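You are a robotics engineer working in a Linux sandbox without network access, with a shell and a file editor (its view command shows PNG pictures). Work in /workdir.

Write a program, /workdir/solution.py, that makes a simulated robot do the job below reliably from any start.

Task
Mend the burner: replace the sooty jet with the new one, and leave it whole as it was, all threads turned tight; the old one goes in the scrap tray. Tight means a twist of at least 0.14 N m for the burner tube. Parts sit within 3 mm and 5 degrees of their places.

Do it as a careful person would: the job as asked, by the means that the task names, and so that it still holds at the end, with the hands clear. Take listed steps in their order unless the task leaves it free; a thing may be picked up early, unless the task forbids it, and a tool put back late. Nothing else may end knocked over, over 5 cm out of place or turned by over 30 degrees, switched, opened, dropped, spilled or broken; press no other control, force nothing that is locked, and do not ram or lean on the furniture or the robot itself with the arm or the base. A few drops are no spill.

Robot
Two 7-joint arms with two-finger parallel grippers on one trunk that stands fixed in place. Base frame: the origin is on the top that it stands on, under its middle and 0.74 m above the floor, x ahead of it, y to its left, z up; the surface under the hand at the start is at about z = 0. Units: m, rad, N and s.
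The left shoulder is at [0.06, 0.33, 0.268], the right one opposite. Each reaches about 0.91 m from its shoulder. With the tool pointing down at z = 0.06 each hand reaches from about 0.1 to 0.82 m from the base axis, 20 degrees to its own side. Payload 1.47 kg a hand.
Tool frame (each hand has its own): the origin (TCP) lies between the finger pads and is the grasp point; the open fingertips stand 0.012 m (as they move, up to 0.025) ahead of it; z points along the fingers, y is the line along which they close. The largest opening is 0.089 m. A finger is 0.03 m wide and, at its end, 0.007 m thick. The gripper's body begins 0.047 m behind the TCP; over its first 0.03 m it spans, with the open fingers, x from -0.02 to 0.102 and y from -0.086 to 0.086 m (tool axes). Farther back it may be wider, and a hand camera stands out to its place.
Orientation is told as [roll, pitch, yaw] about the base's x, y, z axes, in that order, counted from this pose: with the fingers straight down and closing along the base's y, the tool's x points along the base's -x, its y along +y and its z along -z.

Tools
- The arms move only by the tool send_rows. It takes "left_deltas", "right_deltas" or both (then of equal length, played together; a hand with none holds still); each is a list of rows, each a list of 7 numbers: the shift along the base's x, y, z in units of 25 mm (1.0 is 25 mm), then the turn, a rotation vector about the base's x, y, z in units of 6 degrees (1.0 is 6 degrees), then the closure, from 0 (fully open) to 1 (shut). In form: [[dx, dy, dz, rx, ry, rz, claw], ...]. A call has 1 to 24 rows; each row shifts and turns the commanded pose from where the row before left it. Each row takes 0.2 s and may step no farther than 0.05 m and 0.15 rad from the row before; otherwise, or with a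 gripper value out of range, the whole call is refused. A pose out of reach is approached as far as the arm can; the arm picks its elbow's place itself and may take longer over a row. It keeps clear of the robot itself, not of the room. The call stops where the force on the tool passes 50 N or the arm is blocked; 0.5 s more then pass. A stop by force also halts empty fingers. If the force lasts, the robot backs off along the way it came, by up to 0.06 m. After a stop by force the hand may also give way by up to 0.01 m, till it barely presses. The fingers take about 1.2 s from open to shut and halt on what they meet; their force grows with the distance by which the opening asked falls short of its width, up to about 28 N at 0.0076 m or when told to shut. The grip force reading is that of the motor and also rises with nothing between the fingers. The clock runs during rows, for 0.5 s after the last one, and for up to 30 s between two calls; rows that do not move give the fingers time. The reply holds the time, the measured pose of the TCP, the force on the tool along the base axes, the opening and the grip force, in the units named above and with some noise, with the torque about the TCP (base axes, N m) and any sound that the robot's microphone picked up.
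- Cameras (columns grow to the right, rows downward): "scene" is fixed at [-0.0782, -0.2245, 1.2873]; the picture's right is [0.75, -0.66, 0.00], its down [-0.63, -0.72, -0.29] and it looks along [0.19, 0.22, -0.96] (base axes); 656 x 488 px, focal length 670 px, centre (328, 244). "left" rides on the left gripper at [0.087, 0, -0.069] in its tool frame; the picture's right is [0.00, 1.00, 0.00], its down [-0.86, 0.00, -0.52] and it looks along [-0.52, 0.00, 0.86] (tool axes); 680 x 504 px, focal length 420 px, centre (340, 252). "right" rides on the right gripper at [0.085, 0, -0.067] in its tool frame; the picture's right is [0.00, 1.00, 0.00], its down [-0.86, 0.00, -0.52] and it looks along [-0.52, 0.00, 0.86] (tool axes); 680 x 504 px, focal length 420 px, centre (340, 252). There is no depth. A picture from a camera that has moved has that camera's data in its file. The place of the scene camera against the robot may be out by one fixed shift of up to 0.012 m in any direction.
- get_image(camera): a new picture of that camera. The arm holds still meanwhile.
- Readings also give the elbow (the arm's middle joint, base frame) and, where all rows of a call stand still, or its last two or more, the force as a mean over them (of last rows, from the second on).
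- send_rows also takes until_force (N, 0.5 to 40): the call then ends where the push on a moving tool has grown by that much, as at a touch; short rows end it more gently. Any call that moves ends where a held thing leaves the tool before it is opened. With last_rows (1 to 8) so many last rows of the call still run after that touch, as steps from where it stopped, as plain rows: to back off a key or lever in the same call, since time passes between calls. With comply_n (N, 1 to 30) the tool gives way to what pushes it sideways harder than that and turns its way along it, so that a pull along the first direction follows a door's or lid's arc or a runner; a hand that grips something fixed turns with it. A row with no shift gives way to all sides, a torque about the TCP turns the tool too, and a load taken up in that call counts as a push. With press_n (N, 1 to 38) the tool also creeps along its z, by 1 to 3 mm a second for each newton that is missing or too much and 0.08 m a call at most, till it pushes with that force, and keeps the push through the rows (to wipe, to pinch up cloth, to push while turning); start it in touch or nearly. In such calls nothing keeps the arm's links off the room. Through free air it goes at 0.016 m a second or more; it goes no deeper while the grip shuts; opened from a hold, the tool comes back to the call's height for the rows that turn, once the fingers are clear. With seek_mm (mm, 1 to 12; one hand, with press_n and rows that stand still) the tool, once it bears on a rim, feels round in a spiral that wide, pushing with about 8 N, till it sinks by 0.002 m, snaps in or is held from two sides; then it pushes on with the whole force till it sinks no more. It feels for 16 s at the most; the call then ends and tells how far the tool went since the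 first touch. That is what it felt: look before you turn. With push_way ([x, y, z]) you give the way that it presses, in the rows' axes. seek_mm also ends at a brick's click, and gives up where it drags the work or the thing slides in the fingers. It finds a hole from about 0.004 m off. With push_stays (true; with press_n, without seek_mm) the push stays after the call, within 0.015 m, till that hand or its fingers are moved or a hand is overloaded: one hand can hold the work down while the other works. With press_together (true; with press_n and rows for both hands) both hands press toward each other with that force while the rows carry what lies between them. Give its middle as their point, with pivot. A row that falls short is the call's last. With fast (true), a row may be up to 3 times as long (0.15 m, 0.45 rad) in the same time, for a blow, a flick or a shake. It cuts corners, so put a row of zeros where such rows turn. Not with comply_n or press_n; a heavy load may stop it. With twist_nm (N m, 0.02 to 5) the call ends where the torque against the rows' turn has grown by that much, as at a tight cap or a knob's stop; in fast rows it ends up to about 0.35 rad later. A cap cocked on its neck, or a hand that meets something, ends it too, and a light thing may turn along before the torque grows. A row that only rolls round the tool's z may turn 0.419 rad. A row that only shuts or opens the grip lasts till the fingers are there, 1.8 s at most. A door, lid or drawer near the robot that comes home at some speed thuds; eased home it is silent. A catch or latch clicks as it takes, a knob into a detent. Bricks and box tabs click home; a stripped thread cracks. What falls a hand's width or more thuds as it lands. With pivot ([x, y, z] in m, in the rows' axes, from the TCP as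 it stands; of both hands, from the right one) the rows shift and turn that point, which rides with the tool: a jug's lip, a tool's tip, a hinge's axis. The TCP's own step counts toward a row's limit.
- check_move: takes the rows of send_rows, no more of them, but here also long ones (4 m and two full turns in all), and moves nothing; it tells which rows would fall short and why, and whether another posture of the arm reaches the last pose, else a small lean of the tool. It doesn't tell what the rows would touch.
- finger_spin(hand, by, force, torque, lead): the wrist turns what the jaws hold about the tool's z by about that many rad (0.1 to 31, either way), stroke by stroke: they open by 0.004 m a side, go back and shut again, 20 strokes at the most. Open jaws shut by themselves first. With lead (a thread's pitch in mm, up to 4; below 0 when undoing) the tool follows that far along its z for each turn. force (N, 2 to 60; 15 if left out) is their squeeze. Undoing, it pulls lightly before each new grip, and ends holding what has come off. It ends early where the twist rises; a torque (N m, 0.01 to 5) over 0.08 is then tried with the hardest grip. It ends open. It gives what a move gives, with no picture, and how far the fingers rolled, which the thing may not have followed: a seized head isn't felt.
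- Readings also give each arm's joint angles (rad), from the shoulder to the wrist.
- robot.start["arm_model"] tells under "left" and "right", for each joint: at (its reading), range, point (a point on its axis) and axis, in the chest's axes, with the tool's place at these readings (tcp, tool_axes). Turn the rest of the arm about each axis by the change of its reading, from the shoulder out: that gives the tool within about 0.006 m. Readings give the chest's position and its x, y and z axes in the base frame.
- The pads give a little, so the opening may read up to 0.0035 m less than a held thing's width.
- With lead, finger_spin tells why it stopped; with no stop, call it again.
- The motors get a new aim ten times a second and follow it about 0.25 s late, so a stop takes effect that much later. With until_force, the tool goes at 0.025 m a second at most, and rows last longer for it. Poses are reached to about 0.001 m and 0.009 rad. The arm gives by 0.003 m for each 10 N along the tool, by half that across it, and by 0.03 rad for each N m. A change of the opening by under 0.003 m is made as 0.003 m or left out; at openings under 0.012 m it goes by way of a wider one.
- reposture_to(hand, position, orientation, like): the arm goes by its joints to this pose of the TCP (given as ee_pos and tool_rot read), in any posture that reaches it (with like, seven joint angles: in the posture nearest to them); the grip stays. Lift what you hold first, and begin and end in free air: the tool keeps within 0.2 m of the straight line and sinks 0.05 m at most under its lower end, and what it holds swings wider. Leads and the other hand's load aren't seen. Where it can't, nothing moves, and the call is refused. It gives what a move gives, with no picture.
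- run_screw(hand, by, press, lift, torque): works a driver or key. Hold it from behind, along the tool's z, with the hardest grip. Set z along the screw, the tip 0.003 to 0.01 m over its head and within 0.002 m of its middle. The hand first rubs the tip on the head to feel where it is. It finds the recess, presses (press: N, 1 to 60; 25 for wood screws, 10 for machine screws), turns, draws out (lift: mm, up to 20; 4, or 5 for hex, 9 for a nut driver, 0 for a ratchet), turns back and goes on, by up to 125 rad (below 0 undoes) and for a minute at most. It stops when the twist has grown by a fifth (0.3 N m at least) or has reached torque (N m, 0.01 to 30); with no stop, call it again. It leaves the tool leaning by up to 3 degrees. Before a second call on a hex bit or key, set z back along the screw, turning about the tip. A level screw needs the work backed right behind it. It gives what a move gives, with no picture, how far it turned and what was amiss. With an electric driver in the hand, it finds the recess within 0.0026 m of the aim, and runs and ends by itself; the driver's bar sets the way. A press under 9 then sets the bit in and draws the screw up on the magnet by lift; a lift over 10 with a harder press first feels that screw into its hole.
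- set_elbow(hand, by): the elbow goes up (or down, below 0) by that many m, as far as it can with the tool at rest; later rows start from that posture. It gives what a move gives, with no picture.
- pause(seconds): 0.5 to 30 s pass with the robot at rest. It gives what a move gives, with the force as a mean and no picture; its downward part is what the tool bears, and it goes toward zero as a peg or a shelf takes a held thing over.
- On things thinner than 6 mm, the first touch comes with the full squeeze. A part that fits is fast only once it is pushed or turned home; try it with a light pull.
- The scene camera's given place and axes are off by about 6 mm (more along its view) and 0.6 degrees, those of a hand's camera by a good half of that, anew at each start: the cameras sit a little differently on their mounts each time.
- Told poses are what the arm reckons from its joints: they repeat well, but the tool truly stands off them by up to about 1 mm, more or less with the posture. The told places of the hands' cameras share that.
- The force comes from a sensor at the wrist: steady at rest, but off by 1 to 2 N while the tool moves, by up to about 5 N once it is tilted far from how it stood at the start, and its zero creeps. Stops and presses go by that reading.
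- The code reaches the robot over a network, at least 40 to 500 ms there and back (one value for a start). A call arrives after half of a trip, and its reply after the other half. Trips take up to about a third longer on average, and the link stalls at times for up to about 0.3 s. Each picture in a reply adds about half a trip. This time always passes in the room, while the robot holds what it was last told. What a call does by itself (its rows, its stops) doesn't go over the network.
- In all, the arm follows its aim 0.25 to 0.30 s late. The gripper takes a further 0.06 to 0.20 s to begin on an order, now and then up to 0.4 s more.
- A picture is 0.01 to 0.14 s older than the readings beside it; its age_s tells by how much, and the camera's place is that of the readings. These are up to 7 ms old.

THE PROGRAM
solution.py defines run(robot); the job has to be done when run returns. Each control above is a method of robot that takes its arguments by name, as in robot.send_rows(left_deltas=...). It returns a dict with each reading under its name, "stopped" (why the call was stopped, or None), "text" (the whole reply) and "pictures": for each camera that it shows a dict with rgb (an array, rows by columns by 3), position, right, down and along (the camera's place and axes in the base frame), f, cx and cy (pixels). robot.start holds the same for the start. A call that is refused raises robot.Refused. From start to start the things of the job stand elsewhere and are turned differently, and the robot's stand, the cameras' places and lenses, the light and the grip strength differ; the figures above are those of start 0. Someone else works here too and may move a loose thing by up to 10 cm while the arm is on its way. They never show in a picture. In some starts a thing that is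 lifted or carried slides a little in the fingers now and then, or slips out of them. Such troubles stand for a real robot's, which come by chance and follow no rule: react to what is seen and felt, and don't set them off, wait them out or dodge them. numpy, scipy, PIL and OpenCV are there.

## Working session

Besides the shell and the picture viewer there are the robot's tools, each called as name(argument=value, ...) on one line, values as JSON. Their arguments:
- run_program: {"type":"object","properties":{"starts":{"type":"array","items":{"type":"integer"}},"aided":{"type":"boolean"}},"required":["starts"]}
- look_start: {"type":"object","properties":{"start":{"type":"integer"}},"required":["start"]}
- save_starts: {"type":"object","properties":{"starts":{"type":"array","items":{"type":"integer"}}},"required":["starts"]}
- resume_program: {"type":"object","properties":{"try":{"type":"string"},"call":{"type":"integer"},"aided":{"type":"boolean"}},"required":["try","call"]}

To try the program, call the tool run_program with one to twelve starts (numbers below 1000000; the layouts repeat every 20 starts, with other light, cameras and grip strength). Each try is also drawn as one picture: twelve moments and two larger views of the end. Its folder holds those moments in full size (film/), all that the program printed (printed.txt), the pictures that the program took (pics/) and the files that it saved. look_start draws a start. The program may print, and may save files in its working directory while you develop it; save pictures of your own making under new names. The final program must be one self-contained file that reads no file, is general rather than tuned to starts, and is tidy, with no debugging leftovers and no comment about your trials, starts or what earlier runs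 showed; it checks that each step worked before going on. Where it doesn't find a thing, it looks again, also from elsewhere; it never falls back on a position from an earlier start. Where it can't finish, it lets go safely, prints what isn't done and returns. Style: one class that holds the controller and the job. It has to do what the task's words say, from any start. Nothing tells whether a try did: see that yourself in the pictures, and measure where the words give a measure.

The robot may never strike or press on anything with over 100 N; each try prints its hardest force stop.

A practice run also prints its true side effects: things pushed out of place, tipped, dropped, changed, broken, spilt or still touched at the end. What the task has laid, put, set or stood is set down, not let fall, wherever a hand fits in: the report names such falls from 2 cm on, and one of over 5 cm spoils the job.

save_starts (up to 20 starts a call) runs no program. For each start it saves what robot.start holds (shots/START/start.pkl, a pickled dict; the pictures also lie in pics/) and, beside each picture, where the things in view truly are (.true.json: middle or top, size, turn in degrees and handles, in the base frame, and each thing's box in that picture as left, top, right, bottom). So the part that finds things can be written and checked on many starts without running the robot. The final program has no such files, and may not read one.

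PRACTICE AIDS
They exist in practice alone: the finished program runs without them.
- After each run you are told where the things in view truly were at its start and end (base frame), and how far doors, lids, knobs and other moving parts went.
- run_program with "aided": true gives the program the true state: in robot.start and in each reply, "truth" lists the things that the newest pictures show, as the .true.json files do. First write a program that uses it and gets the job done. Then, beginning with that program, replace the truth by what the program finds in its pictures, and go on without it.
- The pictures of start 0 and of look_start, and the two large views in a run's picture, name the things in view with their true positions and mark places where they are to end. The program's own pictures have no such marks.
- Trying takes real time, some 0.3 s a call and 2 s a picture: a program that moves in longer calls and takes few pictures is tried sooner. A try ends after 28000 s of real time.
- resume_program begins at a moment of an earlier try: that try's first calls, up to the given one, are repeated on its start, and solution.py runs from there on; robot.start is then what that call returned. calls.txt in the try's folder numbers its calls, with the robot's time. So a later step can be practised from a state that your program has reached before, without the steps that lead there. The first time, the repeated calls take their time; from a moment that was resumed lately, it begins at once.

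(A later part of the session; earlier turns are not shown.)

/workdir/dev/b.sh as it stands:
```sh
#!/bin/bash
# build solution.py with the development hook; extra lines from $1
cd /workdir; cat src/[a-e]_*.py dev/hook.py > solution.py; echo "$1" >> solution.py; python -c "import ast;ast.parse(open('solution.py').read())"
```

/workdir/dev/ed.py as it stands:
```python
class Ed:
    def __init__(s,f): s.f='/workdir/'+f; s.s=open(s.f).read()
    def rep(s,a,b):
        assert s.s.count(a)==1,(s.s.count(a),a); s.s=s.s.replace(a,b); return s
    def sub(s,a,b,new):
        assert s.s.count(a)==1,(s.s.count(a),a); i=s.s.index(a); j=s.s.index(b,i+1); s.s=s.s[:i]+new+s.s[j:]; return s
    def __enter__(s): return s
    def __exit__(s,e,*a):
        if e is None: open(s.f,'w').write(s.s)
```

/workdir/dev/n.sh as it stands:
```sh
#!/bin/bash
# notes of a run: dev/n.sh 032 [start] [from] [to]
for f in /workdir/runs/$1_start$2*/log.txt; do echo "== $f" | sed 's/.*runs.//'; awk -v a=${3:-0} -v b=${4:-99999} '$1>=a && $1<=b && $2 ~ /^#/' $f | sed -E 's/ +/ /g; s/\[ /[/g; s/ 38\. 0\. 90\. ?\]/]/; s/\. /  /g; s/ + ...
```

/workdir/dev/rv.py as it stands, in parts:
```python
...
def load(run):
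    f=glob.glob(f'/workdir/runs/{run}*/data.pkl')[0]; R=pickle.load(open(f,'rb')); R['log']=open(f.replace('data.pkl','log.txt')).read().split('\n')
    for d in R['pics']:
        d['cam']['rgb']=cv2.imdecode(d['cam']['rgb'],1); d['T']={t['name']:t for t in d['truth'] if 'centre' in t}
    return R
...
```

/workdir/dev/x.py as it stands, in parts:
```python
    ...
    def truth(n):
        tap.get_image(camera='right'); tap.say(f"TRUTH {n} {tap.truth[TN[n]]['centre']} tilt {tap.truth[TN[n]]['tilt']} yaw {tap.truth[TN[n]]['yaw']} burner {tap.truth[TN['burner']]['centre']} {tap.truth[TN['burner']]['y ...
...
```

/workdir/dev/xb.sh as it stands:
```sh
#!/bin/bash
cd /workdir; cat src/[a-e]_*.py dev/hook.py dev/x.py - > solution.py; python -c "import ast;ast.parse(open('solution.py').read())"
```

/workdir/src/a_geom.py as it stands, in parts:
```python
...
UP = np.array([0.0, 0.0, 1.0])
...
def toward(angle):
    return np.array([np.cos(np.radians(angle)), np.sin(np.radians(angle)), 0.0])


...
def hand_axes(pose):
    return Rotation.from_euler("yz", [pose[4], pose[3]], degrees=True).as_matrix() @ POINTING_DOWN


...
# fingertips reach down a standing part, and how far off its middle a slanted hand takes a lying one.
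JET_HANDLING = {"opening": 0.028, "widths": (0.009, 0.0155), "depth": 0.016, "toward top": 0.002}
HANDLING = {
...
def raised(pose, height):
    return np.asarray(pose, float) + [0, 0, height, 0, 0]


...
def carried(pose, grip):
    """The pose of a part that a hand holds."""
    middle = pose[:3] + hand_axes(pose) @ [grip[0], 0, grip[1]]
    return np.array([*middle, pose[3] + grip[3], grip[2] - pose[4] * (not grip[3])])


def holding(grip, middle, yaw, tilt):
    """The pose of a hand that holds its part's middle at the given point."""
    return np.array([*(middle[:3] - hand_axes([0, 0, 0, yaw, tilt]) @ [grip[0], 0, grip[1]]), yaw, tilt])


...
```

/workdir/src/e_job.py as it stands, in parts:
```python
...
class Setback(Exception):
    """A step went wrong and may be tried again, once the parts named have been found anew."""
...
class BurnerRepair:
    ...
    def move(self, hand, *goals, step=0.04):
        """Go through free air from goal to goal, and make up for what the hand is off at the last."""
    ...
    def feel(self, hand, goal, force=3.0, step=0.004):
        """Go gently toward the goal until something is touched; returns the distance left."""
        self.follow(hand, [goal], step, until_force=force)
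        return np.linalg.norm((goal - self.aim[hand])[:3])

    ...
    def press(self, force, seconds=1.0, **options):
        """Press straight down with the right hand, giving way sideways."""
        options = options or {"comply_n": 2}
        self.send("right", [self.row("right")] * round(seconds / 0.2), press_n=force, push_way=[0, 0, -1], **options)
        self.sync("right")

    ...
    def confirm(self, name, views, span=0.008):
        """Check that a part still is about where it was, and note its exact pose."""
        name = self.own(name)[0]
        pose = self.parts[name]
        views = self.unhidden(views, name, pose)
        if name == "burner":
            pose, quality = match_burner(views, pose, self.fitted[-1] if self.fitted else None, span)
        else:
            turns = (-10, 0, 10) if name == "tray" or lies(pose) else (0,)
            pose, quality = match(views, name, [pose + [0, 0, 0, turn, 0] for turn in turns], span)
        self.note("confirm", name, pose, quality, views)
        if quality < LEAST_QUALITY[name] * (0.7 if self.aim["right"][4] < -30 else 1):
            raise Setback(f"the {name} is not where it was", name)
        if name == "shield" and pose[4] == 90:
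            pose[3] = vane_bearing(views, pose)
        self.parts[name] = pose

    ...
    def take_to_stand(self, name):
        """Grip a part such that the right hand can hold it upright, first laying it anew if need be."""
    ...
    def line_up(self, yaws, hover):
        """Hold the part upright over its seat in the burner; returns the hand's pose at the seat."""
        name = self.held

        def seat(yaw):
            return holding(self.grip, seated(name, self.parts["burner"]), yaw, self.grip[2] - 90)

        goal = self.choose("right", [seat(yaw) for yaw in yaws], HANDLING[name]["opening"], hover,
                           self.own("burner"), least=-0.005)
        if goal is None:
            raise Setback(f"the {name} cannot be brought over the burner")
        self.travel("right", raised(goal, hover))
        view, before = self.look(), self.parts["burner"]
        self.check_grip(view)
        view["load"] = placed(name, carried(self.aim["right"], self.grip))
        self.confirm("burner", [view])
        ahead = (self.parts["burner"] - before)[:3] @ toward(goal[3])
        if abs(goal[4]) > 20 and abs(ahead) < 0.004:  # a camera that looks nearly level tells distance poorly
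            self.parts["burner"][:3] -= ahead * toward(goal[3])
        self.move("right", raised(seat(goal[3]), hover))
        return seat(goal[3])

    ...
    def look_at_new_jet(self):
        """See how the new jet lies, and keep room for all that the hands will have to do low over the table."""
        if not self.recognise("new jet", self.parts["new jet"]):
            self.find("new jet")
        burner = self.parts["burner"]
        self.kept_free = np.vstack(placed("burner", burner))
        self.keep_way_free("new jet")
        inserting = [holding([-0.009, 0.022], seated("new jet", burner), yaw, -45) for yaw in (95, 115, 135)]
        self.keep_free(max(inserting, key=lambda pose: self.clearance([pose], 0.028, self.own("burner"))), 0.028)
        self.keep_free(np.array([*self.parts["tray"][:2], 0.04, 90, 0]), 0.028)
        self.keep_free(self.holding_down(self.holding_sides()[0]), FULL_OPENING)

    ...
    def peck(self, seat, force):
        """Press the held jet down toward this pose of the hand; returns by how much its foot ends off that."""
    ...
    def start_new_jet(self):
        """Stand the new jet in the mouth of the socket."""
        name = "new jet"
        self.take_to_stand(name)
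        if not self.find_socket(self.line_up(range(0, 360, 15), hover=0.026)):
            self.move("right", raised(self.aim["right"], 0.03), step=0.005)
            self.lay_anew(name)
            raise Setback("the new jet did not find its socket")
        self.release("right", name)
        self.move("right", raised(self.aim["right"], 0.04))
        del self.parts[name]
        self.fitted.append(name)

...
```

```bash
cd /workdir && cat dev/wig.py dev/x.py; dev/n.sh 066 193 | sed -n 1,200p | cut -c1-150 | tail -130
```

```text
def experiment(j, truth):
    n='new jet'; out=[]; L=j.robot.log
    j.take_to_stand(n); seat=j.line_up(range(0,360,15),hover=0.026)
    rim=j.peck(seat+[*(0.0065*toward(seat[3]+90)),0,0],3)[2]; out.append(f'rim {rim*1000:.2f} yaw {seat[3]:.0f}')
    foot = (carried(seat, j.grip)[:3] - 0.015 * UP - seat[:3]) @ hand_axes(seat)
    a,b=toward(seat[3]),toward(seat[3]+90)
    V={'plain':([0*UP]*7,2),'c1':([0*UP]*7,1),'twist':([0*UP]*2+[4*UP,-4*UP,-4*UP,4*UP,4*UP,-4*UP,0*UP],2),
       'rock':([0*UP]*2+[2*a,-2*a+2*b,-2*a-2*b,2*a-2*b,2*a+2*b,-2*a,0*UP],2),'twistNC':([0*UP]*2+[4*UP,-4*UP,-4*UP,4*UP,4*UP,-4*UP,0*UP],0)}
    for key,(turns,c) in V.items():
        line=key+': '
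        for off in (0*a,0.0008*a,-0.0008*a,0.0008*b,-0.0008*b):
            s=seat+[*off,0,0]; above, here = raised(s, 0.015), j.aim["right"]
            j.move("right", raised(here, max(above[2] - here[2], 0)), above, step=0.005); j.feel("right", s, step=0.002)
            try: j.send('right',[j.row('right',turn=t) for t in turns],press_n=10,push_way=[0,0,-1],pivot=(j.aim_axes['right']@foot).tolist(),**({'comply_n':c} if c else {}))
            except j.robot.Refused as e: line+=str(e)[:100]; break
            j.sync('right'); j.press(1)
            o=j.aim["right"][:3] - seat[:3] + (j.aim_axes["right"] - hand_axes(seat)) @ foot
            line+=f'{(rim-o[2])*1000:.1f}({o@a*1000:.1f},{o@b*1000:.1f}) '
        j.robot.get_image(camera='right'); out.append(line+f" tilt {j.robot.truth['new jet']['tilt']} burner {j.robot.truth['bench burner']['centre']}")
    open('full.txt','w').write('\n'.join(L)); j.robot.log=out

def run(robot):
    tap = Tap(robot); j = tap.job = Dev(tap)
    d = pickle.load(open(f'/workdir/runs/{XRUN[0]}/state_{XRUN[1]}.pkl', 'rb')); d.pop('n'); d.pop('state'); j.__dict__.update(d); j.room = j.room.astype(float)
    for h in SHOULDERS: j.sync(h)
    j.held = None; j.opening['right'] = j.state['right_opening']
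    def truth(n):
        tap.get_image(camera='right'); tap.say(f"TRUTH {n} {tap.truth[TN[n]]['centre']} tilt {tap.truth[TN[n]]['tilt']} yaw {tap.truth[TN[n]]['yaw']} burner {tap.truth[TN['burner']]['centre']} {tap.truth[TN['burner']]['yaw']}")
    try: experiment(j, truth)
    except Exception: print(traceback.format_exc()[-900:])
    open('log.txt', 'w').write('\n'.join(tap.log) + '\n')
    print('\n'.join(l[:200] for l in tap.log if 'pic ' not in l)[-5000:])
 119.8 # confirm burner [234.4 144.9] q=0.74 err [-0.6 -0.1 0 ] y-90 t0
 131.8 # confirm burner [234.6 145.] q=0.77 err [-0.4 -0 0 ] y-90 t0
 143.7 # confirm burner [234.5 144.8] q=0.75 err [-0.5 -0.2 0 ] y-90 t0
 157.1 # confirm burner [234.5 144.8] q=0.77 err [-0.5 -0.2 0 ] y-90 t0
 169.4 # confirm burner [234.3 144.7] q=0.76 err [-0.7 -0.3 0 ] y-90 t0
 181.5 # confirm burner [234.3 144.8] q=0.76 err [-0.7 -0.2 0 ] y-90 t0
 194.6 # confirm burner [234.3 144.9] q=0.77 err [-0.7 -0.1 0 ] y-90 t0
 207.8 # confirm burner [234.2 144.9] q=0.77 err [0.2 -0.1 0 ] y-89 t0
 219.9 # confirm burner [233.9 144.7] q=0.77 err [-0.1 -0.3 0 ] y-89 t0
 232.9 # confirm burner [233.9 144.8] q=0.77 err [-0.1 -0.2 0 ] y-89 t0
 245.0 # confirm burner [233.8 144.8] q=0.77 err [-0.2 -0.2 0 ] y-89 t0
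 257.1 # confirm burner [233.7 145.] q=0.76 err [-0.3 0 0 ] y-89 t0
 269.0 # confirm burner [234 145.1] q=0.77 err [0 0.1 0 ] y-89 t0
 280.5 # weight None None q=0.80 
 283.6 # weight None None q=0.80 
 296.4 # confirm tube [469.5 -19.4 40 356.3 90 ] q=0.80 err [-0.5 -0.4 0 ] y-21 t0
 296.4 ## scrap_old_jet call 180
 316.7 # confirm burner [234.8 145.1] q=0.82 err [0.8 0.1 0 ] y-89 t0
 324.7 # confirm burner [235.4 145.5] q=0.72 err [1.4 0.5 0 ] y-89 t0
 340.2 # confirm burner [235.6 145.6] q=0.72 err [0.6 0.6 0 ] y-89 t0
 347.4 # confirm tray [92.9 93.4 9 80.1 90 ] q=0.51 err [1.9 2.4 0 ] y80 t0
 355.5 # in tray old jet [83.4 116.5 9 137.6 0 ] q=0.97 err [-0.6 1.5 -1 ] y48 t90
 355.5 ## fit_new_jet call 212
 365.6 # confirm new jet [274.4 -5 6 335.7 0 ] q=0.72 err [0.4 -0 0 ] y81 t90
 375.8 # grip new jet [235.3 146.3 107.8 359.9 89.4] q=0.55 err [0.3 0.3 0.8] y180 t0 BEFORE err [0.5 0.3 -0.1] y180 t0
 375.8 # confirm burner [234.9 144.5] q=0.52 err [-0.1 -0.5 0 ] y-89 t0
 385.9 # depth None None q=11.12 
 394.5 # depth None None q=7.49 
 403.2 # depth None None q=8.03 
 411.9 # depth None None q=7.33 
 420.4 # depth None None q=9.45 
 429.1 # depth None None q=9.04 
 437.7 # depth None None q=9.26 
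 446.3 # depth None None q=9.88 
 454.8 # depth None None q=8.94 
 463.5 # depth None None q=8.76 
 472.2 # depth None None q=8.90 
 480.7 # depth None None q=8.80 
 488.4 # depth None None q=8.86 
 497.0 # depth None None q=9.28 
 505.3 # depth None None q=9.48 
 514.1 # depth None None q=9.32 
 522.7 # depth None None q=9.25 
 531.2 # depth None None q=9.66 
 539.9 # depth None None q=8.47 
 548.5 # depth None None q=8.90 
 566.3 # confirm new jet [266.8 -23.1 6 -30.6 0 ] q=0.74 err [-0.2 -0.1 0 ] y-121 t90
 566.3 #! the new jet did not find its socket
 581.6 # confirm new jet [267 -23.1 6 -30.3 0 ] q=0.75 err [0 -0.1 0 ] y-121 t90
 592.2 # grip new jet [235.4 143.9 107.1 359.9 89.3] q=0.59 err [0.4 -0.1 1.1] y-119 t1 BEFORE err [0.5 -0.1 0.3] y-119 t1
 592.2 # confirm burner [234.3 143.7] q=0.51 err [0.3 -0.3 0 ] y-89 t0
 601.2 # depth None None q=11.26 
 609.9 # depth None None q=7.74 
 618.5 # depth None None q=7.38 
 626.8 # depth None None q=7.42 
 635.2 # depth None None q=10.82 
 643.6 # depth None None q=8.18 
 652.1 # depth None None q=7.67 
 660.6 # depth None None q=7.35 
 669.2 # depth None None q=10.12 
 676.9 # depth None None q=8.68 
 685.7 # depth None None q=8.84 
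 694.3 # depth None None q=8.67 
 702.5 # depth None None q=10.07 
 711.0 # depth None None q=10.51 
 727.1 # confirm new jet [269 -19.6 6 -29.3 0 ] q=0.74 err [-0 -0.6 0 ] y-119 t90
 727.1 #! the new jet did not find its socket
 736.8 # confirm new jet [269.2 -19.7 6 -29.2 0 ] q=0.73 err [0.2 -0.7 0 ] y-119 t90
 747.1 # grip new jet [235.1 144.1 108.1 360.1 90 ] q=0.54 err [0.1 0.1 1.1] y-120 t0 BEFORE err [0 0.1 0.6] y-120 t0
 747.1 # confirm burner [233.9 143.] q=0.47 err [0.9 -0 0 ] y-88 t0
 757.1 # depth None None q=11.57 
 765.5 # depth None None q=8.65 
 774.4 # depth None None q=8.58 
 782.9 # depth None None q=8.45 
 791.4 # depth None None q=10.55 
 798.8 # depth None None q=8.60 
 807.4 # depth None None q=8.51 
 816.2 # depth None None q=8.32 
 824.9 # depth None None q=9.15 
 833.2 # depth None None q=9.25 
 841.9 # depth None None q=9.00 
 850.6 # depth None None q=9.03 
 859.4 # depth None None q=9.23 
 868.1 # depth None None q=8.91 
 876.4 # depth None None q=9.33 
 885.0 # depth None None q=9.63 
 893.4 # depth None None q=9.65 
 902.0 # depth None None q=10.10 
 909.6 # depth None None q=9.43 
 918.4 # depth None None q=9.15 
 933.5 # confirm new jet [267.6 -19.8 6 -29.5 0 ] q=0.72 err [0.6 -0.8 0 ] y-120 t90
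 933.5 #! the new jet did not find its socket
 943.3 # confirm new jet [267.5 -19.8 6 -29.7 0 ] q=0.73 err [0.5 -0.8 0 ] y-120 t90
 954.6 # grip new jet [235.8 143.1 108 360.1 89.8] q=0.59 err [0.8 0.1 1 ] y-121 t0 BEFORE err [0.8 0.1 0.1] y-121 t0
 954.6 # confirm burner [233 142.] q=0.45 err [0 -1 0.] y-88 t0
 963.6 # depth None None q=12.68 
 971.1 # depth None None q=11.05 
 978.3 # depth None None q=10.87 
 985.5 # depth None None q=10.93 
 994.0 # depth None None q=10.85 
1002.5 # depth None None q=10.77 
1010.8 # depth None None q=10.80 
1019.3 # depth None None q=7.18 
1026.3 # confirm burner [233 142.3] q=0.75 err [-0 -0.7 0 ] y-88 t0
1026.3 # seat new jet [232.9 141.9 89.7 0 90 ] q=0.54 err [-0.1 -1.1 1.7] y-123 t2
1041.0 # confirm burner [232.5 140.8] q=0.75 err [0.5 -0.2 0 ] y-87 t0
1047.4 # felt None None q=0.22 
1048.5 ## screw_on_tube call 614
1054.1 # confirm tube [469.8 -19.4 40 356.3 90 ] q=0.77 err [-0.2 -0.4 0 ] y-21 t0
1065.7 # grip tube [231.8 141 153.8 337.1 90.2] q=0.72 err [-0.2 0 0.8] y-46 t0 BEFORE err [0.8 -0.4 0.9] y-46 t0
1065.7 # confirm burner [232.1 141.] q=0.79 err [0.1 0 0 ] y-87 t0
1082.9 # confirm burner [232.1 139.9] q=0.74 err [1.1 -0.1 0 ] y-86 t0
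1096.2 # confirm burner [231.9 139.9] q=0.76 err [-0.1 -0.1 0 ] y-86 t0
1108.3 # confirm burner [232.1 139.8] q=0.75 err [0.1 -0.2 0 ] y-86 t0
1121.2 # confirm burner [231.4 139.] q=0.75 err [0.4 0 0 ] y-85 t0
1133.4 # confirm burner [230.8 139.] q=0.74 err [0.8 -0 0 ] y-85 t0
1146.4 # confirm burner [231 138.9] q=0.76 err [1 -0.1 0 ] y-85 t0
1159.6 # confirm burner [230.6 138.9] q=0.75 err [0.6 -0.1 0 ] y-84 t0
1174.2 # confirm burner [230.6 138.9] q=0.75 err [0.6 -0.1 0 ] y-84 t0
1187.4 # confirm burner [231 138.9] q=0.75 err [1 -0.1 0 ] y-84 t0
1202.4 # confirm burner [230.7 138.9] q=0.73 err [0.7 -0.1 0 ] y-84 t0
1215.7 # torques [0.0, 0.16, 0.19, 0.22, 0.23, 0.26]
1221.4 # confirm burner [230.7 139.2] q=0.77 err [0.7 0.2 0 ] y-85 t0
1221.4 # seat tube [230.4 139 104.8 0 90 ] q=0.76 err [0.4 -0 0.8] y-39 t0
1221.4 ## put_shield_back call 722
1225.6 # confirm shield [159.9 -69.7 51 4.5 90 ] q=0.61 err [-0.1 -0.7 0 ] y-115 t0
1236.6 # grip shield [232.1 140.4 213.1 355.3 90 ] q=0.52 err [1.1 0.4 -0.9] y-90 t0 BEFORE err [0.6 0.4 -0.6] y-90 t0
1236.6 # confirm burner [230.8 139.4] q=0.75 err [0.8 0.4 0 ] y-85 t0
1252.5 # confirm burner [230.9 139.1] q=0.81 err [0.9 0.1 0 ] y-85 t0
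1252.5 # seat shield [230.5 138.6 109.8 0 90 ] q=0.65 err [0.5 -0.4 0.8] y-90 t0
```

```bash
cd /workdir && cat > dev/pre.py <<'EOF'
def experiment(j, truth):
    n='new jet'; out=[]; L=j.robot.log
    j.take_to_stand(n); seat=j.line_up(range(0,360,15),hover=0.026)
    rim=j.peck(seat+[*(0.0065*toward(seat[3]+90)),0,0],3)[2]; out.append(f'rim {rim*1000:.2f} yaw {seat[3]:.0f}')
    foot = (carried(seat, j.grip)[:3] - 0.015 * UP - seat[:3]) @ hand_axes(seat)
    a,b=toward(seat[3]),toward(seat[3]+90)
    for pre in PRE:
        line=f'pre {pre}: '
        for off in (0*a,0.0008*a,-0.0008*a,-0.0016*a):
            s=seat+[*off,0,pre]; s[:3]+=(hand_axes(seat)-hand_axes(s))@foot
            above, here = raised(s, 0.015), j.aim["right"]
            j.move("right", raised(here, max(above[2] - here[2], 0)), above, step=0.005); j.feel("right", s, step=0.002)
            j.press(10,1.4); rv=Rotation.from_matrix(j.aim_axes['right']@hand_axes(seat).T).as_rotvec(degrees=True); F=np.array(j.state['right_wrist_force'])
            j.press(1)
            o=j.aim["right"][:3] - seat[:3] + (j.aim_axes["right"] - hand_axes(seat)) @ foot
            j.robot.get_image(camera='right')
            line+=f"{(rim-o[2])*1000:.1f}({o@a*1000:.1f},{o@b*1000:.1f})[{rv@a:.1f},{rv@b:.1f}]t{j.robot.truth['new jet']['tilt']} "
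        out.append(line+f" {j.robot.truth['bench burner']['centre']}")
    open('full.txt','w').write('\n'.join(L)); j.robot.log=out
EOF
(echo "XRUN=('066_start193','fit_new_jet'); PRE=(0,2,4,-2,0,3)"; cat dev/pre.py) | dev/xb.sh
```

```text
(no output)
```

resume_program(try="066_start193", call=212, aided=true)

```text
start 193: the program ran to its end; ended at 600 s after 156 calls; force stops 0; side effects: bn jet is still touched; picture: runs/068_start193/film.png
truly, at the start (base frame, m): wind shield middle [0.235, 0.145, 0.109], turned -90.0 degrees; new jet middle [0.274, -0.005, 0.006], turned 81.0 degrees; burner tube middle [0.235, 0.145, 0.104], turned -90.0 degrees; scrap tray top [0.091, 0.091, 0.004], turned 80.0 degrees; burner leaflet middle [0.433, 0.249, 0.133], turned -100.0 degrees; small gas can middle [0.215, -0.135, 0.07], turned -90.0 degrees; bench burner middle [0.235, 0.145, 0.038], turned -90.0 degrees
truly, at the end (base frame, m): wind shield middle [0.16, -0.069, 0.051], turned -115.0 degrees; new jet middle [0.234, 0.144, 0.089], turned -150.0 degrees; burner tube middle [0.47, -0.019, 0.04], turned -21.0 degrees; sooty jet middle [0.084, 0.115, 0.01], turned 48.0 degrees; scrap tray top [0.091, 0.092, 0.004], turned 80.0 degrees; bench burner middle [0.233, 0.145, 0.038], turned -89.0 degrees; scrap tray middle [0.091, 0.092, 0.009], turned 80.0 degrees; burner leaflet middle [0.433, 0.249, 0.133], turned -100.0 degrees; small gas can middle [0.215, -0.135, 0.07], turned -90.0 degrees
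rim 11.42 yaw 360
pre 0: 1.8(0.5,0.2)[0.1,-0.4]t1 2.3(0.1,0.3)[0.1,0.1]t0 2.3(-0.3,-0.5)[-1.6,2.6]t2 2.2(-1.3,-0.5)[-0.1,-0.4]t2  [0.233, 0.144, 0.038]
pre 2: 2.3(-0.9,-0.7)[0.1,1.6]t1 2.0(-0.0,-0.2)[-0.1,1.8]t2 3.6(-1.8,-0.1)[0.1,0.8]t3 3.4(-1.8,-0.2)[0.2,1.2]t3  [0.234, 0.144, 0.038]
pre 4: 3.2(-1.0,-0.3)[-0.1,3.1]t0 3.0(-0.6,-0.1)[0.3,3.9]t2 2.9(-0.7,0.0)[0.1,3.3]t2 3.0(-0.6,0.3)[-0.4,3.3]t2  [0.234, 0.145, 0.038]
pre -2: 2.2(-0.9,-0.0)[-0.2,-2.9]t5 2.2(-0.7,-0.1)[0.1,-2.7]t4 2.5(-0.7,0.0)[-0.0,-2.3]t4 2.4(-1.1,0.1)[0.4,-2.4]t4  [0.234, 0.145, 0.038]
pre 0: 2.4(-0.7,0.1)[0.4,-0.6]t2 2.0(-0.4,0.0)[-0.4,-0.6]t1 2.2(-0.5,-0.0)[0.4,-0.5]t1 1.9(-0.5,0.2)[0.3,-0.3]t1  [0.234, 0.145, 0.038]
pre 3: 2.8(-0.5,0.0)[-0.1,2.5]t2 2.5(-0.6,0.2)[0.3,2.2]t2 2.7(-0.7,0.1)[0.1,2.8]t2 2.7(-1.2,-0.3)[0.2,2.6]t1  [0.233, 0.145, 0.038]
```

```bash
cd /workdir && cat > dev/gd.py <<'EOF'
import sys,glob,pickle,re,numpy as np
for d in sorted(sum([glob.glob(f'/workdir/runs/{r}_start*') for r in sys.argv[1:]],[])):
    try: D=pickle.load(open(d+'/data.pkl','rb')); L=open(d+'/log.txt').read().split('\n')
    except Exception as e: continue
    for i,l in enumerate(L):
        if '# grip new jet' in l:
            k=[int(x.split('pic ')[1]) for x in L[:i] if ' pic ' in x][-1]; p=D['pics'][k]
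            t=[t for t in p['truth'] if t['name']=='new jet']
            if not t: continue
            loc=(np.array(t[0]['centre'])-p['pos'])@p['rot']*1000
            dep=[]
            for x in L[i+1:]:
                if '# grip' in x or '##' in x: break
                if '# depth' in x: dep.append(float(x.split('q=')[1]))
            if not dep: continue
            print(d[-12:], 'true loc',np.round(loc,1),'sum %.1f'%(loc[0]+loc[2]),'op %.1f'%(p['opening']*1000),'grip',np.round(p['grip'][:2]*1000,1),'rim %.1f'%dep[0],np.round(dep[0]-np.array(dep[1:7]),1))
EOF
python dev/gd.py 064 065 066
```

```text
064_start162 true loc [-9.5 -0.2 21.8] sum 12.3 op 11.8 grip [-10.3  23. ] rim 11.0 [4.1 4.3]
064_start166 true loc [-10.3  -0.1  24.6] sum 14.3 op 12.1 grip [-10.3  23.1] rim 10.9 [5.2]
064_start167 true loc [-10.2  -0.1  23.5] sum 13.3 op 13.7 grip [-10.2  23.3] rim 10.4 [5.6]
064_start169 true loc [-9.8 -0.5 22.7] sum 12.9 op 13.7 grip [-9.8 23. ] rim 10.7 [5.1]
064_start171 true loc [-10.6  -0.2  23.6] sum 13.0 op 13.6 grip [-10.8  23.4] rim 10.6 [4.9]
064_start173 true loc [-10.4   0.2  23.5] sum 13.1 op 12.2 grip [-10.2  22.6] rim 11.2 [4.1 4.2 4.3]
064_start174 true loc [-10.   -0.   22.7] sum 12.7 op 13.7 grip [-10.2  22.5] rim 11.1 [3.8 4.2]
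064_start175 true loc [-9.  -0.3 23.3] sum 14.4 op 13.7 grip [-9.5 23.4] rim 11.4 [5.4]
064_start176 true loc [-8.3  0.2 23.8] sum 15.5 op 13.7 grip [-9.5 23.4] rim 11.1 [5.]
064_start177 true loc [-9.8  0.1 22.5] sum 12.8 op 13.6 grip [-10.2  22.4] rim 10.8 [3.9 4.  4.3]
064_start178 true loc [-8.9  0.3 23.1] sum 14.1 op 13.6 grip [-9.9 23.5] rim 10.7 [5.2]
064_start179 true loc [-10.2  -0.3  23.7] sum 13.5 op 13.6 grip [-10.4  23.2] rim 10.7 [5.1]
s/065_start0 true loc [-9.9  0.6 24.1] sum 14.2 op 13.7 grip [-9.8 23.7] rim 11.0 [5.]
065_start103 true loc [-8.6 -0.1 22.5] sum 13.9 op 12.0 grip [-9.  22.7] rim 11.3 [4.9]
065_start116 true loc [-9.4 -0.4 23.9] sum 14.5 op 13.6 grip [-9.5 23.4] rim 11.6 [5.5]
065_start162 true loc [-9.9 -0.2 22.6] sum 12.7 op 13.7 grip [-9.4 22.7] rim 10.5 [3.1 3.9 4.3]
065_start164 true loc [-9.4  0.3 23.4] sum 14.0 op 13.6 grip [-9.3 22.6] rim 11.3 [5.4]
065_start168 true loc [-9.2 -0.7 22.6] sum 13.4 op 13.5 grip [-10.1  23.3] rim 11.6 [5.1]
065_start172 true loc [-10.    0.3  24.1] sum 14.1 op 13.5 grip [-10.4  23.7] rim 10.6 [5.2]
065_start173 true loc [-9.7 -0.  23.6] sum 13.9 op 13.4 grip [-9.8 23. ] rim 11.0 [5.1]
065_start184 true loc [-9.7  0.1 23.8] sum 14.1 op 13.5 grip [-10.2  23. ] rim 10.8 [5.3]
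/065_start36 true loc [-9.7 -0.4 22.8] sum 13.0 op 11.8 grip [-10.  23.] rim 11.2 [4.5]
/065_start40 true loc [-9.9  0.2 22.4] sum 12.4 op 13.6 grip [-9.8 22.6] rim 10.8 [3.9 3.7 3.8 0.2 4.4]
/065_start56 true loc [-9.9  0.1 24.1] sum 14.2 op 13.7 grip [-10.5  22.7] rim 10.8 [5.8]
066_start180 true loc [-11.3   0.4  22.2] sum 10.9 op 13.7 grip [-10.6  22.7] rim 9.7 [3.8 3.8 4.1]
066_start181 true loc [-10.7   0.8  22.4] sum 11.6 op 13.7 grip [-10.5  23.4] rim 10.7 [5.3]
066_start182 true loc [-11.   -0.1  22.5] sum 11.5 op 13.7 grip [-10.6  23.3] rim 10.3 [4.1 4.8]
066_start183 true loc [-7.9  0.1 23.9] sum 16.0 op 13.6 grip [-9.2 23.1] rim 11.6 [5.6]
066_start185 true loc [-10.1  -0.2  23. ] sum 12.8 op 13.6 grip [-9.5 22.7] rim 10.8 [4.  3.8 4.1]
066_start186 true loc [-9.   0.5 24. ] sum 15.0 op 13.7 grip [-9.4 23.2] rim 11.3 [5.]
066_start187 true loc [-10.1   0.1  22.4] sum 12.4 op 13.5 grip [-10.   22.6] rim 10.9 [4.3 4.6]
066_start188 true loc [-11.6   0.4  23.3] sum 11.7 op 13.6 grip [-10.8  23.2] rim 10.4 [4.7]
066_start189 true loc [-10.3   0.3  23.4] sum 13.1 op 13.7 grip [-10.6  22.6] rim 10.6 [5.2]
066_start190 true loc [-11.2   0.4  21.8] sum 10.7 op 13.5 grip [-10.4  22.4] rim 10.1 [2.7 2.7 2.6 1.9 1.8 1.7]
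066_start190 true loc [-9.9 -1.  20.5] sum 10.6 op 13.5 grip [-9.6 22.3] rim 10.7 [2.8 2.6 2.7 1.6 2.2 2.2]
066_start190 true loc [-9.3 -0.7 22.3] sum 12.9 op 13.5 grip [-10.   22.9] rim 10.4 [5.]
066_start191 true loc [-10.   -0.2  23.3] sum 13.3 op 13.7 grip [-9.8 22.8] rim 10.6 [4.4 4.4]
066_start193 true loc [-9.5 -0.3 22.5] sum 13.0 op 13.5 grip [-9.8 22.9] rim 11.1 [3.6 3.1 3.8 1.7 2.1 1.9]
066_start193 true loc [-9.7  0.1 22.6] sum 12.8 op 13.5 grip [-10.3  22.7] rim 11.3 [3.5 3.9 3.8 0.4 3.1 3.6]
066_start193 true loc [-10.2  -0.2  22.8] sum 12.7 op 13.5 grip [-10.6  22.5] rim 11.6 [2.9 3.  3.1 1.  3.  3.1]
066_start193 true loc [-9.3 -0.1 22.4] sum 13.1 op 13.5 grip [-10.  23.] rim 12.7 [1.6 1.8 1.8 1.8 1.9 1.9]
```

```bash
cd /workdir && sed -i 's/"depth": 0.016, "toward top": 0.002}/"depth": 0.016, "toward top": 0.0042}/' src/a_geom.py && (echo "XRUN=('066_start193','fit_new_jet'); SEED=1; N=8; OFF=0.0015"; cat dev/ins.py) | dev/xb.sh
```

```text
(no output)
```

resume_program(try="066_start193", call=212, aided=true)

```text
start 193: the program ran to its end; ended at 836 s after 307 calls; force stops 0; side effects: none; picture: runs/069_start193/film.png
truly, at the start (base frame, m): wind shield middle [0.235, 0.145, 0.109], turned -90.0 degrees; new jet middle [0.274, -0.005, 0.006], turned 81.0 degrees; burner tube middle [0.235, 0.145, 0.104], turned -90.0 degrees; scrap tray top [0.091, 0.091, 0.004], turned 80.0 degrees; burner leaflet middle [0.433, 0.249, 0.133], turned -100.0 degrees; small gas can middle [0.215, -0.135, 0.07], turned -90.0 degrees; bench burner middle [0.235, 0.145, 0.038], turned -90.0 degrees
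truly, at the end (base frame, m): wind shield middle [0.16, -0.069, 0.051], turned -115.0 degrees; new jet middle [0.27, -0.02, 0.006], turned -121.0 degrees; sooty jet middle [0.084, 0.115, 0.01], turned 48.0 degrees; scrap tray top [0.091, 0.092, 0.004], turned 80.0 degrees; small gas can middle [0.215, -0.135, 0.07], turned -90.0 degrees; bench burner middle [0.235, 0.139, 0.038], turned -89.0 degrees; scrap tray middle [0.091, 0.092, 0.009], turned 80.0 degrees; burner leaflet middle [0.433, 0.249, 0.133], turned -100.0 degrees; refill leaflet middle [0.514, -0.345, 0.133], turned -90.0 degrees
yaw360 ahead-1.5 10.75 5.89 z0.086 tilt4  
yaw360 ahead1.4 10.91 5.76 z0.086 tilt3  
yaw360 ahead0.9 10.99 5.69 z0.086 tilt1  
yaw360 ahead1.4 11.21 5.11 z0.086 tilt0  
yaw360 ahead-0.6 10.93 6.84 6.51 z0.087 tilt6  
yaw360 ahead-1.3 10.98 6.62 6.14 z0.086 tilt5  
yaw360 ahead0.7 11.36 5.99 z0.086 tilt2  
yaw360 ahead-1.3 11.32 5.71 z0.086 tilt3
```

```bash
cd /workdir && (echo "XRUN=('066_start190','fit_new_jet'); SEED=2; N=8; OFF=0.0015"; cat dev/ins.py) | dev/xb.sh
```

```text
(no output)
```

resume_program(try="066_start190", call=137, aided=true)

```text
start 190: the program ran to its end; ended at 617 s after 295 calls; force stops 0; side effects: none; picture: runs/070_start190/film.png
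truly, at the start (base frame, m): wind shield middle [0.335, 0.095, 0.109], turned -90.0 degrees; new jet middle [0.387, -0.097, 0.006], turned -118.0 degrees; burner tube middle [0.335, 0.095, 0.104], turned -90.0 degrees; scrap tray top [0.208, 0.05, 0.004], turned -112.0 degrees; small gas can middle [0.315, -0.185, 0.07], turned -90.0 degrees; bench burner middle [0.335, 0.095, 0.038], turned -90.0 degrees; burner leaflet middle [0.567, 0.07, 0.133], turned -75.0 degrees; thumbtack middle [0.245, -0.265, 0.016], turned -90.0 degrees; thumbtack middle [0.245, -0.305, 0.016], turned -90.0 degrees; scrap tray middle [0.208, 0.05, 0.009], turned -112.0 degrees
truly, at the end (base frame, m): wind shield middle [0.229, -0.119, 0.051], turned -40.0 degrees; new jet middle [0.438, -0.058, 0.006], turned -104.0 degrees; burner tube middle [0.218, 0.121, 0.04], turned 149.0 degrees; sooty jet middle [0.204, 0.067, 0.01], turned -127.0 degrees; scrap tray top [0.208, 0.05, 0.004], turned -112.0 degrees; small gas can middle [0.315, -0.185, 0.07], turned -90.0 degrees; burner leaflet middle [0.567, 0.07, 0.133], turned -75.0 degrees; bench burner middle [0.336, 0.093, 0.038], turned -90.0 degrees; scrap tray middle [0.208, 0.05, 0.009], turned -112.0 degrees; thumbtack middle [0.245, -0.265, 0.016], turned -90.0 degrees; thumbtack middle [0.245, -0.305, 0.016], turned -90.0 degrees; thumbtack middle [0.245, -0.345, 0.016], turned -90.0 degrees; refill leaflet middle [0.614, -0.395, 0.133], turned -90.0 degrees
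yaw120 ahead1.4 10.14 9.96 4.60 z0.086 tilt4  
yaw120 ahead1.5  z0.109 tilt0 the burner is not where it was 
yaw120 ahead-1.5 9.69 4.56 z0.086 tilt1  
yaw119 ahead0.1 9.80 9.77 4.81 z0.086 tilt4  
yaw120 ahead-0.2 9.71 9.83 4.31 z0.086 tilt3  
yaw120 ahead-1.2 9.78 4.93 z0.086 tilt0  
yaw120 ahead0.9 10.08 9.99 4.74 z0.086 tilt4  
yaw120 ahead-0.3 9.85 9.82 10.11 9.95 9.99 9.98 4.80 z0.086 tilt2
```

```bash
cd /workdir && grep -E "# (grip|confirm burner)" runs/070_start190/full.txt | cut -c1-140; grep -E "# (grip|confirm burner)" runs/069_start193/full.txt | cut -c1-140
```

```text
 230.2 # grip new jet [337.1  94.6 107.6 120.2  90.5] q=0.61 err [ 1.1 -0.4 -0.4] y-60 t0 BEFORE err [ 1.1 -0.2 -1.6] y-60 t0
 230.2 # confirm burner [339.6  89.7  38.    0.   90. ] q=0.44 err [ 2.6 -4.3  0. ] y-90 t0
 286.8 # grip new jet [335.8  96.  108.8 119.9  90.4] q=0.68 err [ 0.8 -1.  -0.2] y-60 t0 BEFORE err [ 0.7 -0.8 -1.6] y-60 t0
 286.8 # confirm burner [338.7  92.1  38.    0.   90. ] q=0.29 err [ 1.7 -1.9  0. ] y-90 t0
 288.8 # grip new jet [337.2  92.6 107.3 119.8  90.6] q=0.69 err [ 1.2 -0.4  0.3] y-60 t0 BEFORE err [ 1.  -0.1  0.6] y-60 t0
 288.8 # confirm burner [339.3  89.1  38.    0.   90. ] q=0.42 err [ 2.3 -4.9  0. ] y-90 t0
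 337.0 # grip new jet [337.9  93.8 107.7 120.2  90.3] q=0.72 err [ 0.9 -0.2 -0.3] y-60 t1 BEFORE err [ 0.7  0.  -1.3] y-60 t1
 337.0 # confirm burner [338.3  89.   38.    0.   90. ] q=0.43 err [ 2.3 -4.   0. ] y-90 t0
 391.1 # grip new jet [335.   92.7 108.6 120.   90.3] q=0.74 err [ 1.  -0.3 -0.4] y-60 t0 BEFORE err [ 0.9 -0.1 -1.6] y-60 t0
 391.1 # confirm burner [338.1  89.2  38.    0.   90. ] q=0.42 err [ 2.1 -3.8  0. ] y-90 t0
 446.1 # grip new jet [336.2  91.9 108.1 120.2  90.1] q=0.47 err [ 0.2 -0.1  0.1] y-59 t0 BEFORE err [ 0.2  0.  -1.1] y-59 t0
 446.1 # confirm burner [338.5  89.2  38.    0.   90. ] q=0.44 err [ 2.5 -3.8  0. ] y-90 t0
 493.9 # grip new jet [336.3  93.6 108.2 119.9  90.6] q=0.75 err [ 1.3 -1.4  0.2] y-60 t0 BEFORE err [ 1.1 -1.1 -0.8] y-60 t0
 493.9 # confirm burner [338.2  88.8  38.    0.   90. ] q=0.42 err [ 2.2 -4.2  0. ] y-90 t0
 547.9 # grip new jet [336.6  92.8 107.6 120.1  90.4] q=0.57 err [ 0.6 -0.2 -0.4] y-60 t0 BEFORE err [ 0.5 -0.1 -1.5] y-60 t0
 547.9 # confirm burner [338.3  88.9  38.    0.   90. ] q=0.43 err [ 2.3 -4.1  0. ] y-90 t0
 378.6 # grip new jet [234.1 143.6 107.5 360.   89.7] q=0.66 err [ 0.1 -0.4  0.5] y-180 t0 BEFORE err [ 0.2 -0.4 -0.2] y-180 t0
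 378.6 # confirm burner [234.7 144.3  38.    0.   90. ] q=0.55 err [-0.3 -0.7  0. ] y-89 t0
 437.7 # grip new jet [236.  143.7 106.7 359.9  89.6] q=0.63 err [ 0.  -0.3  0.7] y-179 t0 BEFORE err [ 0.2 -0.3  0.3] y-179 t0
 437.7 # confirm burner [234.7 144.4  38.    0.   90. ] q=0.53 err [-0.3 -0.6  0. ] y-89 t0
 498.2 # grip new jet [235.2 146.3 108.1 360.   89.6] q=0.59 err [0.2 0.3 1.1] y-180 t0 BEFORE err [0.2 0.3 0.2] y-180 t0
 498.2 # confirm burner [235.2 144.5  38.    0.   90. ] q=0.53 err [ 0.2 -0.5  0. ] y-89 t0
 552.0 # grip new jet [237.1 143.3 106.9 360.   89.4] q=0.62 err [1.1 0.3 0.9] y169 t1 BEFORE err [ 1.1  0.3 -0.2] y169 t1
 552.0 # confirm burner [235.7 143.4  38.    0.   90. ] q=0.54 err [ 0.7 -0.6  0. ] y-89 t0
 609.7 # grip new jet [234.9 142.7 107.5 360.2  90.9] q=0.61 err [ 0.9 -0.3  0.5] y-152 t7 BEFORE err [ 0.8 -0.3 -0.1] y-152 t7
 609.7 # confirm burner [235.9 142.   38.    0.   90. ] q=0.51 err [ 0.9 -0.   0. ] y-89 t0
 676.4 # grip new jet [233.8 141.  107.9 360.3  89.3] q=0.65 err [0.8 0.  0.9] y-119 t0 BEFORE err [ 1.   0.  -0.2] y-119 t0
 676.4 # confirm burner [236.  140.5  38.    0.   90. ] q=0.45 err [ 1.  -0.5  0. ] y-89 t0
 740.5 # grip new jet [235.8 138.5 108.3 360.2  89.7] q=0.52 err [-0.2  0.5  1.3] y-120 t0 BEFORE err [-0.1  0.5  0.3] y-120 t0
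 740.5 # confirm burner [235.5 138.6  38.    0.   90. ] q=0.51 err [ 0.5 -0.4  0. ] y-89 t0
 793.3 # grip new jet [233.1 140.2 108.  360.   90.3] q=0.56 err [0.1 0.2 1. ] y-120 t0 BEFORE err [0.1 0.2 0.3] y-120 t0
 793.3 # confirm burner [235.4 138.7  38.    0.   90. ] q=0.47 err [ 0.4 -0.3  0. ] y-89 t0
```

```bash
cd /workdir && python - <<'EOF'
import sys; sys.path.insert(0,'dev')
from ed import Ed
with Ed('src/a_geom.py') as e:
    e.rep('"toward top": 0.0042}','"toward top": 0.004}')
with Ed('src/e_job.py') as e:
    e.rep('''        ahead = (self.parts["burner"] - before)[:3] @ toward(goal[3])
        if abs(goal[4]) > 20 and abs(ahead) < 0.004:  # a camera that looks nearly level tells distance poorly
            self.parts["burner"][:3] -= ahead * toward(goal[3])
''','''        if abs(goal[4]) > 20:  # a camera that looks nearly level tells distance poorly
            self.parts["burner"][:3] -= (self.parts["burner"] - before)[:3] @ toward(goal[3]) * toward(goal[3])
''')
    e.rep('raise Setback("the new jet did not find its socket")','raise Setback("the new jet did not find its socket", "burner")')
    e.rep('(0.7 if self.aim["right"][4] < -30 else 1)','(0.6 if self.aim["right"][4] < -30 else 1)')
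    e.rep('holding([-0.009, 0.022], seated','holding([-0.008, 0.024], seated')
EOF
dev/b.sh ""; sed -n 270,286p src/e_job.py
```

```text
                  if other not in (*self.own(name), self.held, "tray") and apart(pose, place) > RADIUS[other]]
        return [blocked(view, view["load"] + [
            piece for other, pose in others for piece in placed(other, pose)
            if np.linalg.norm(pose[:3] - view["place"]) < np.linalg.norm(place[:3] - view["place"])]) for view in views]

    def look_over_table(self):
        poses = [unwound("right", pose) for pose in SURVEY]
        if abs(poses[-1][3] - self.aim["right"][3]) < abs(poses[0][3] - self.aim["right"][3]):
            poses.reverse()
        return [self.look_from(pose) for pose in poses
                if not self.held or self.clearance([pose], FULL_OPENING, loaded=True) > 0.01]

    def look_at(self, name, place, count=2):
        """Close pictures of a place, from different sides."""
        views, yaws = [], []
        near = 0.15 if "jet" in name else 0.22
        for _ in range(count):
```

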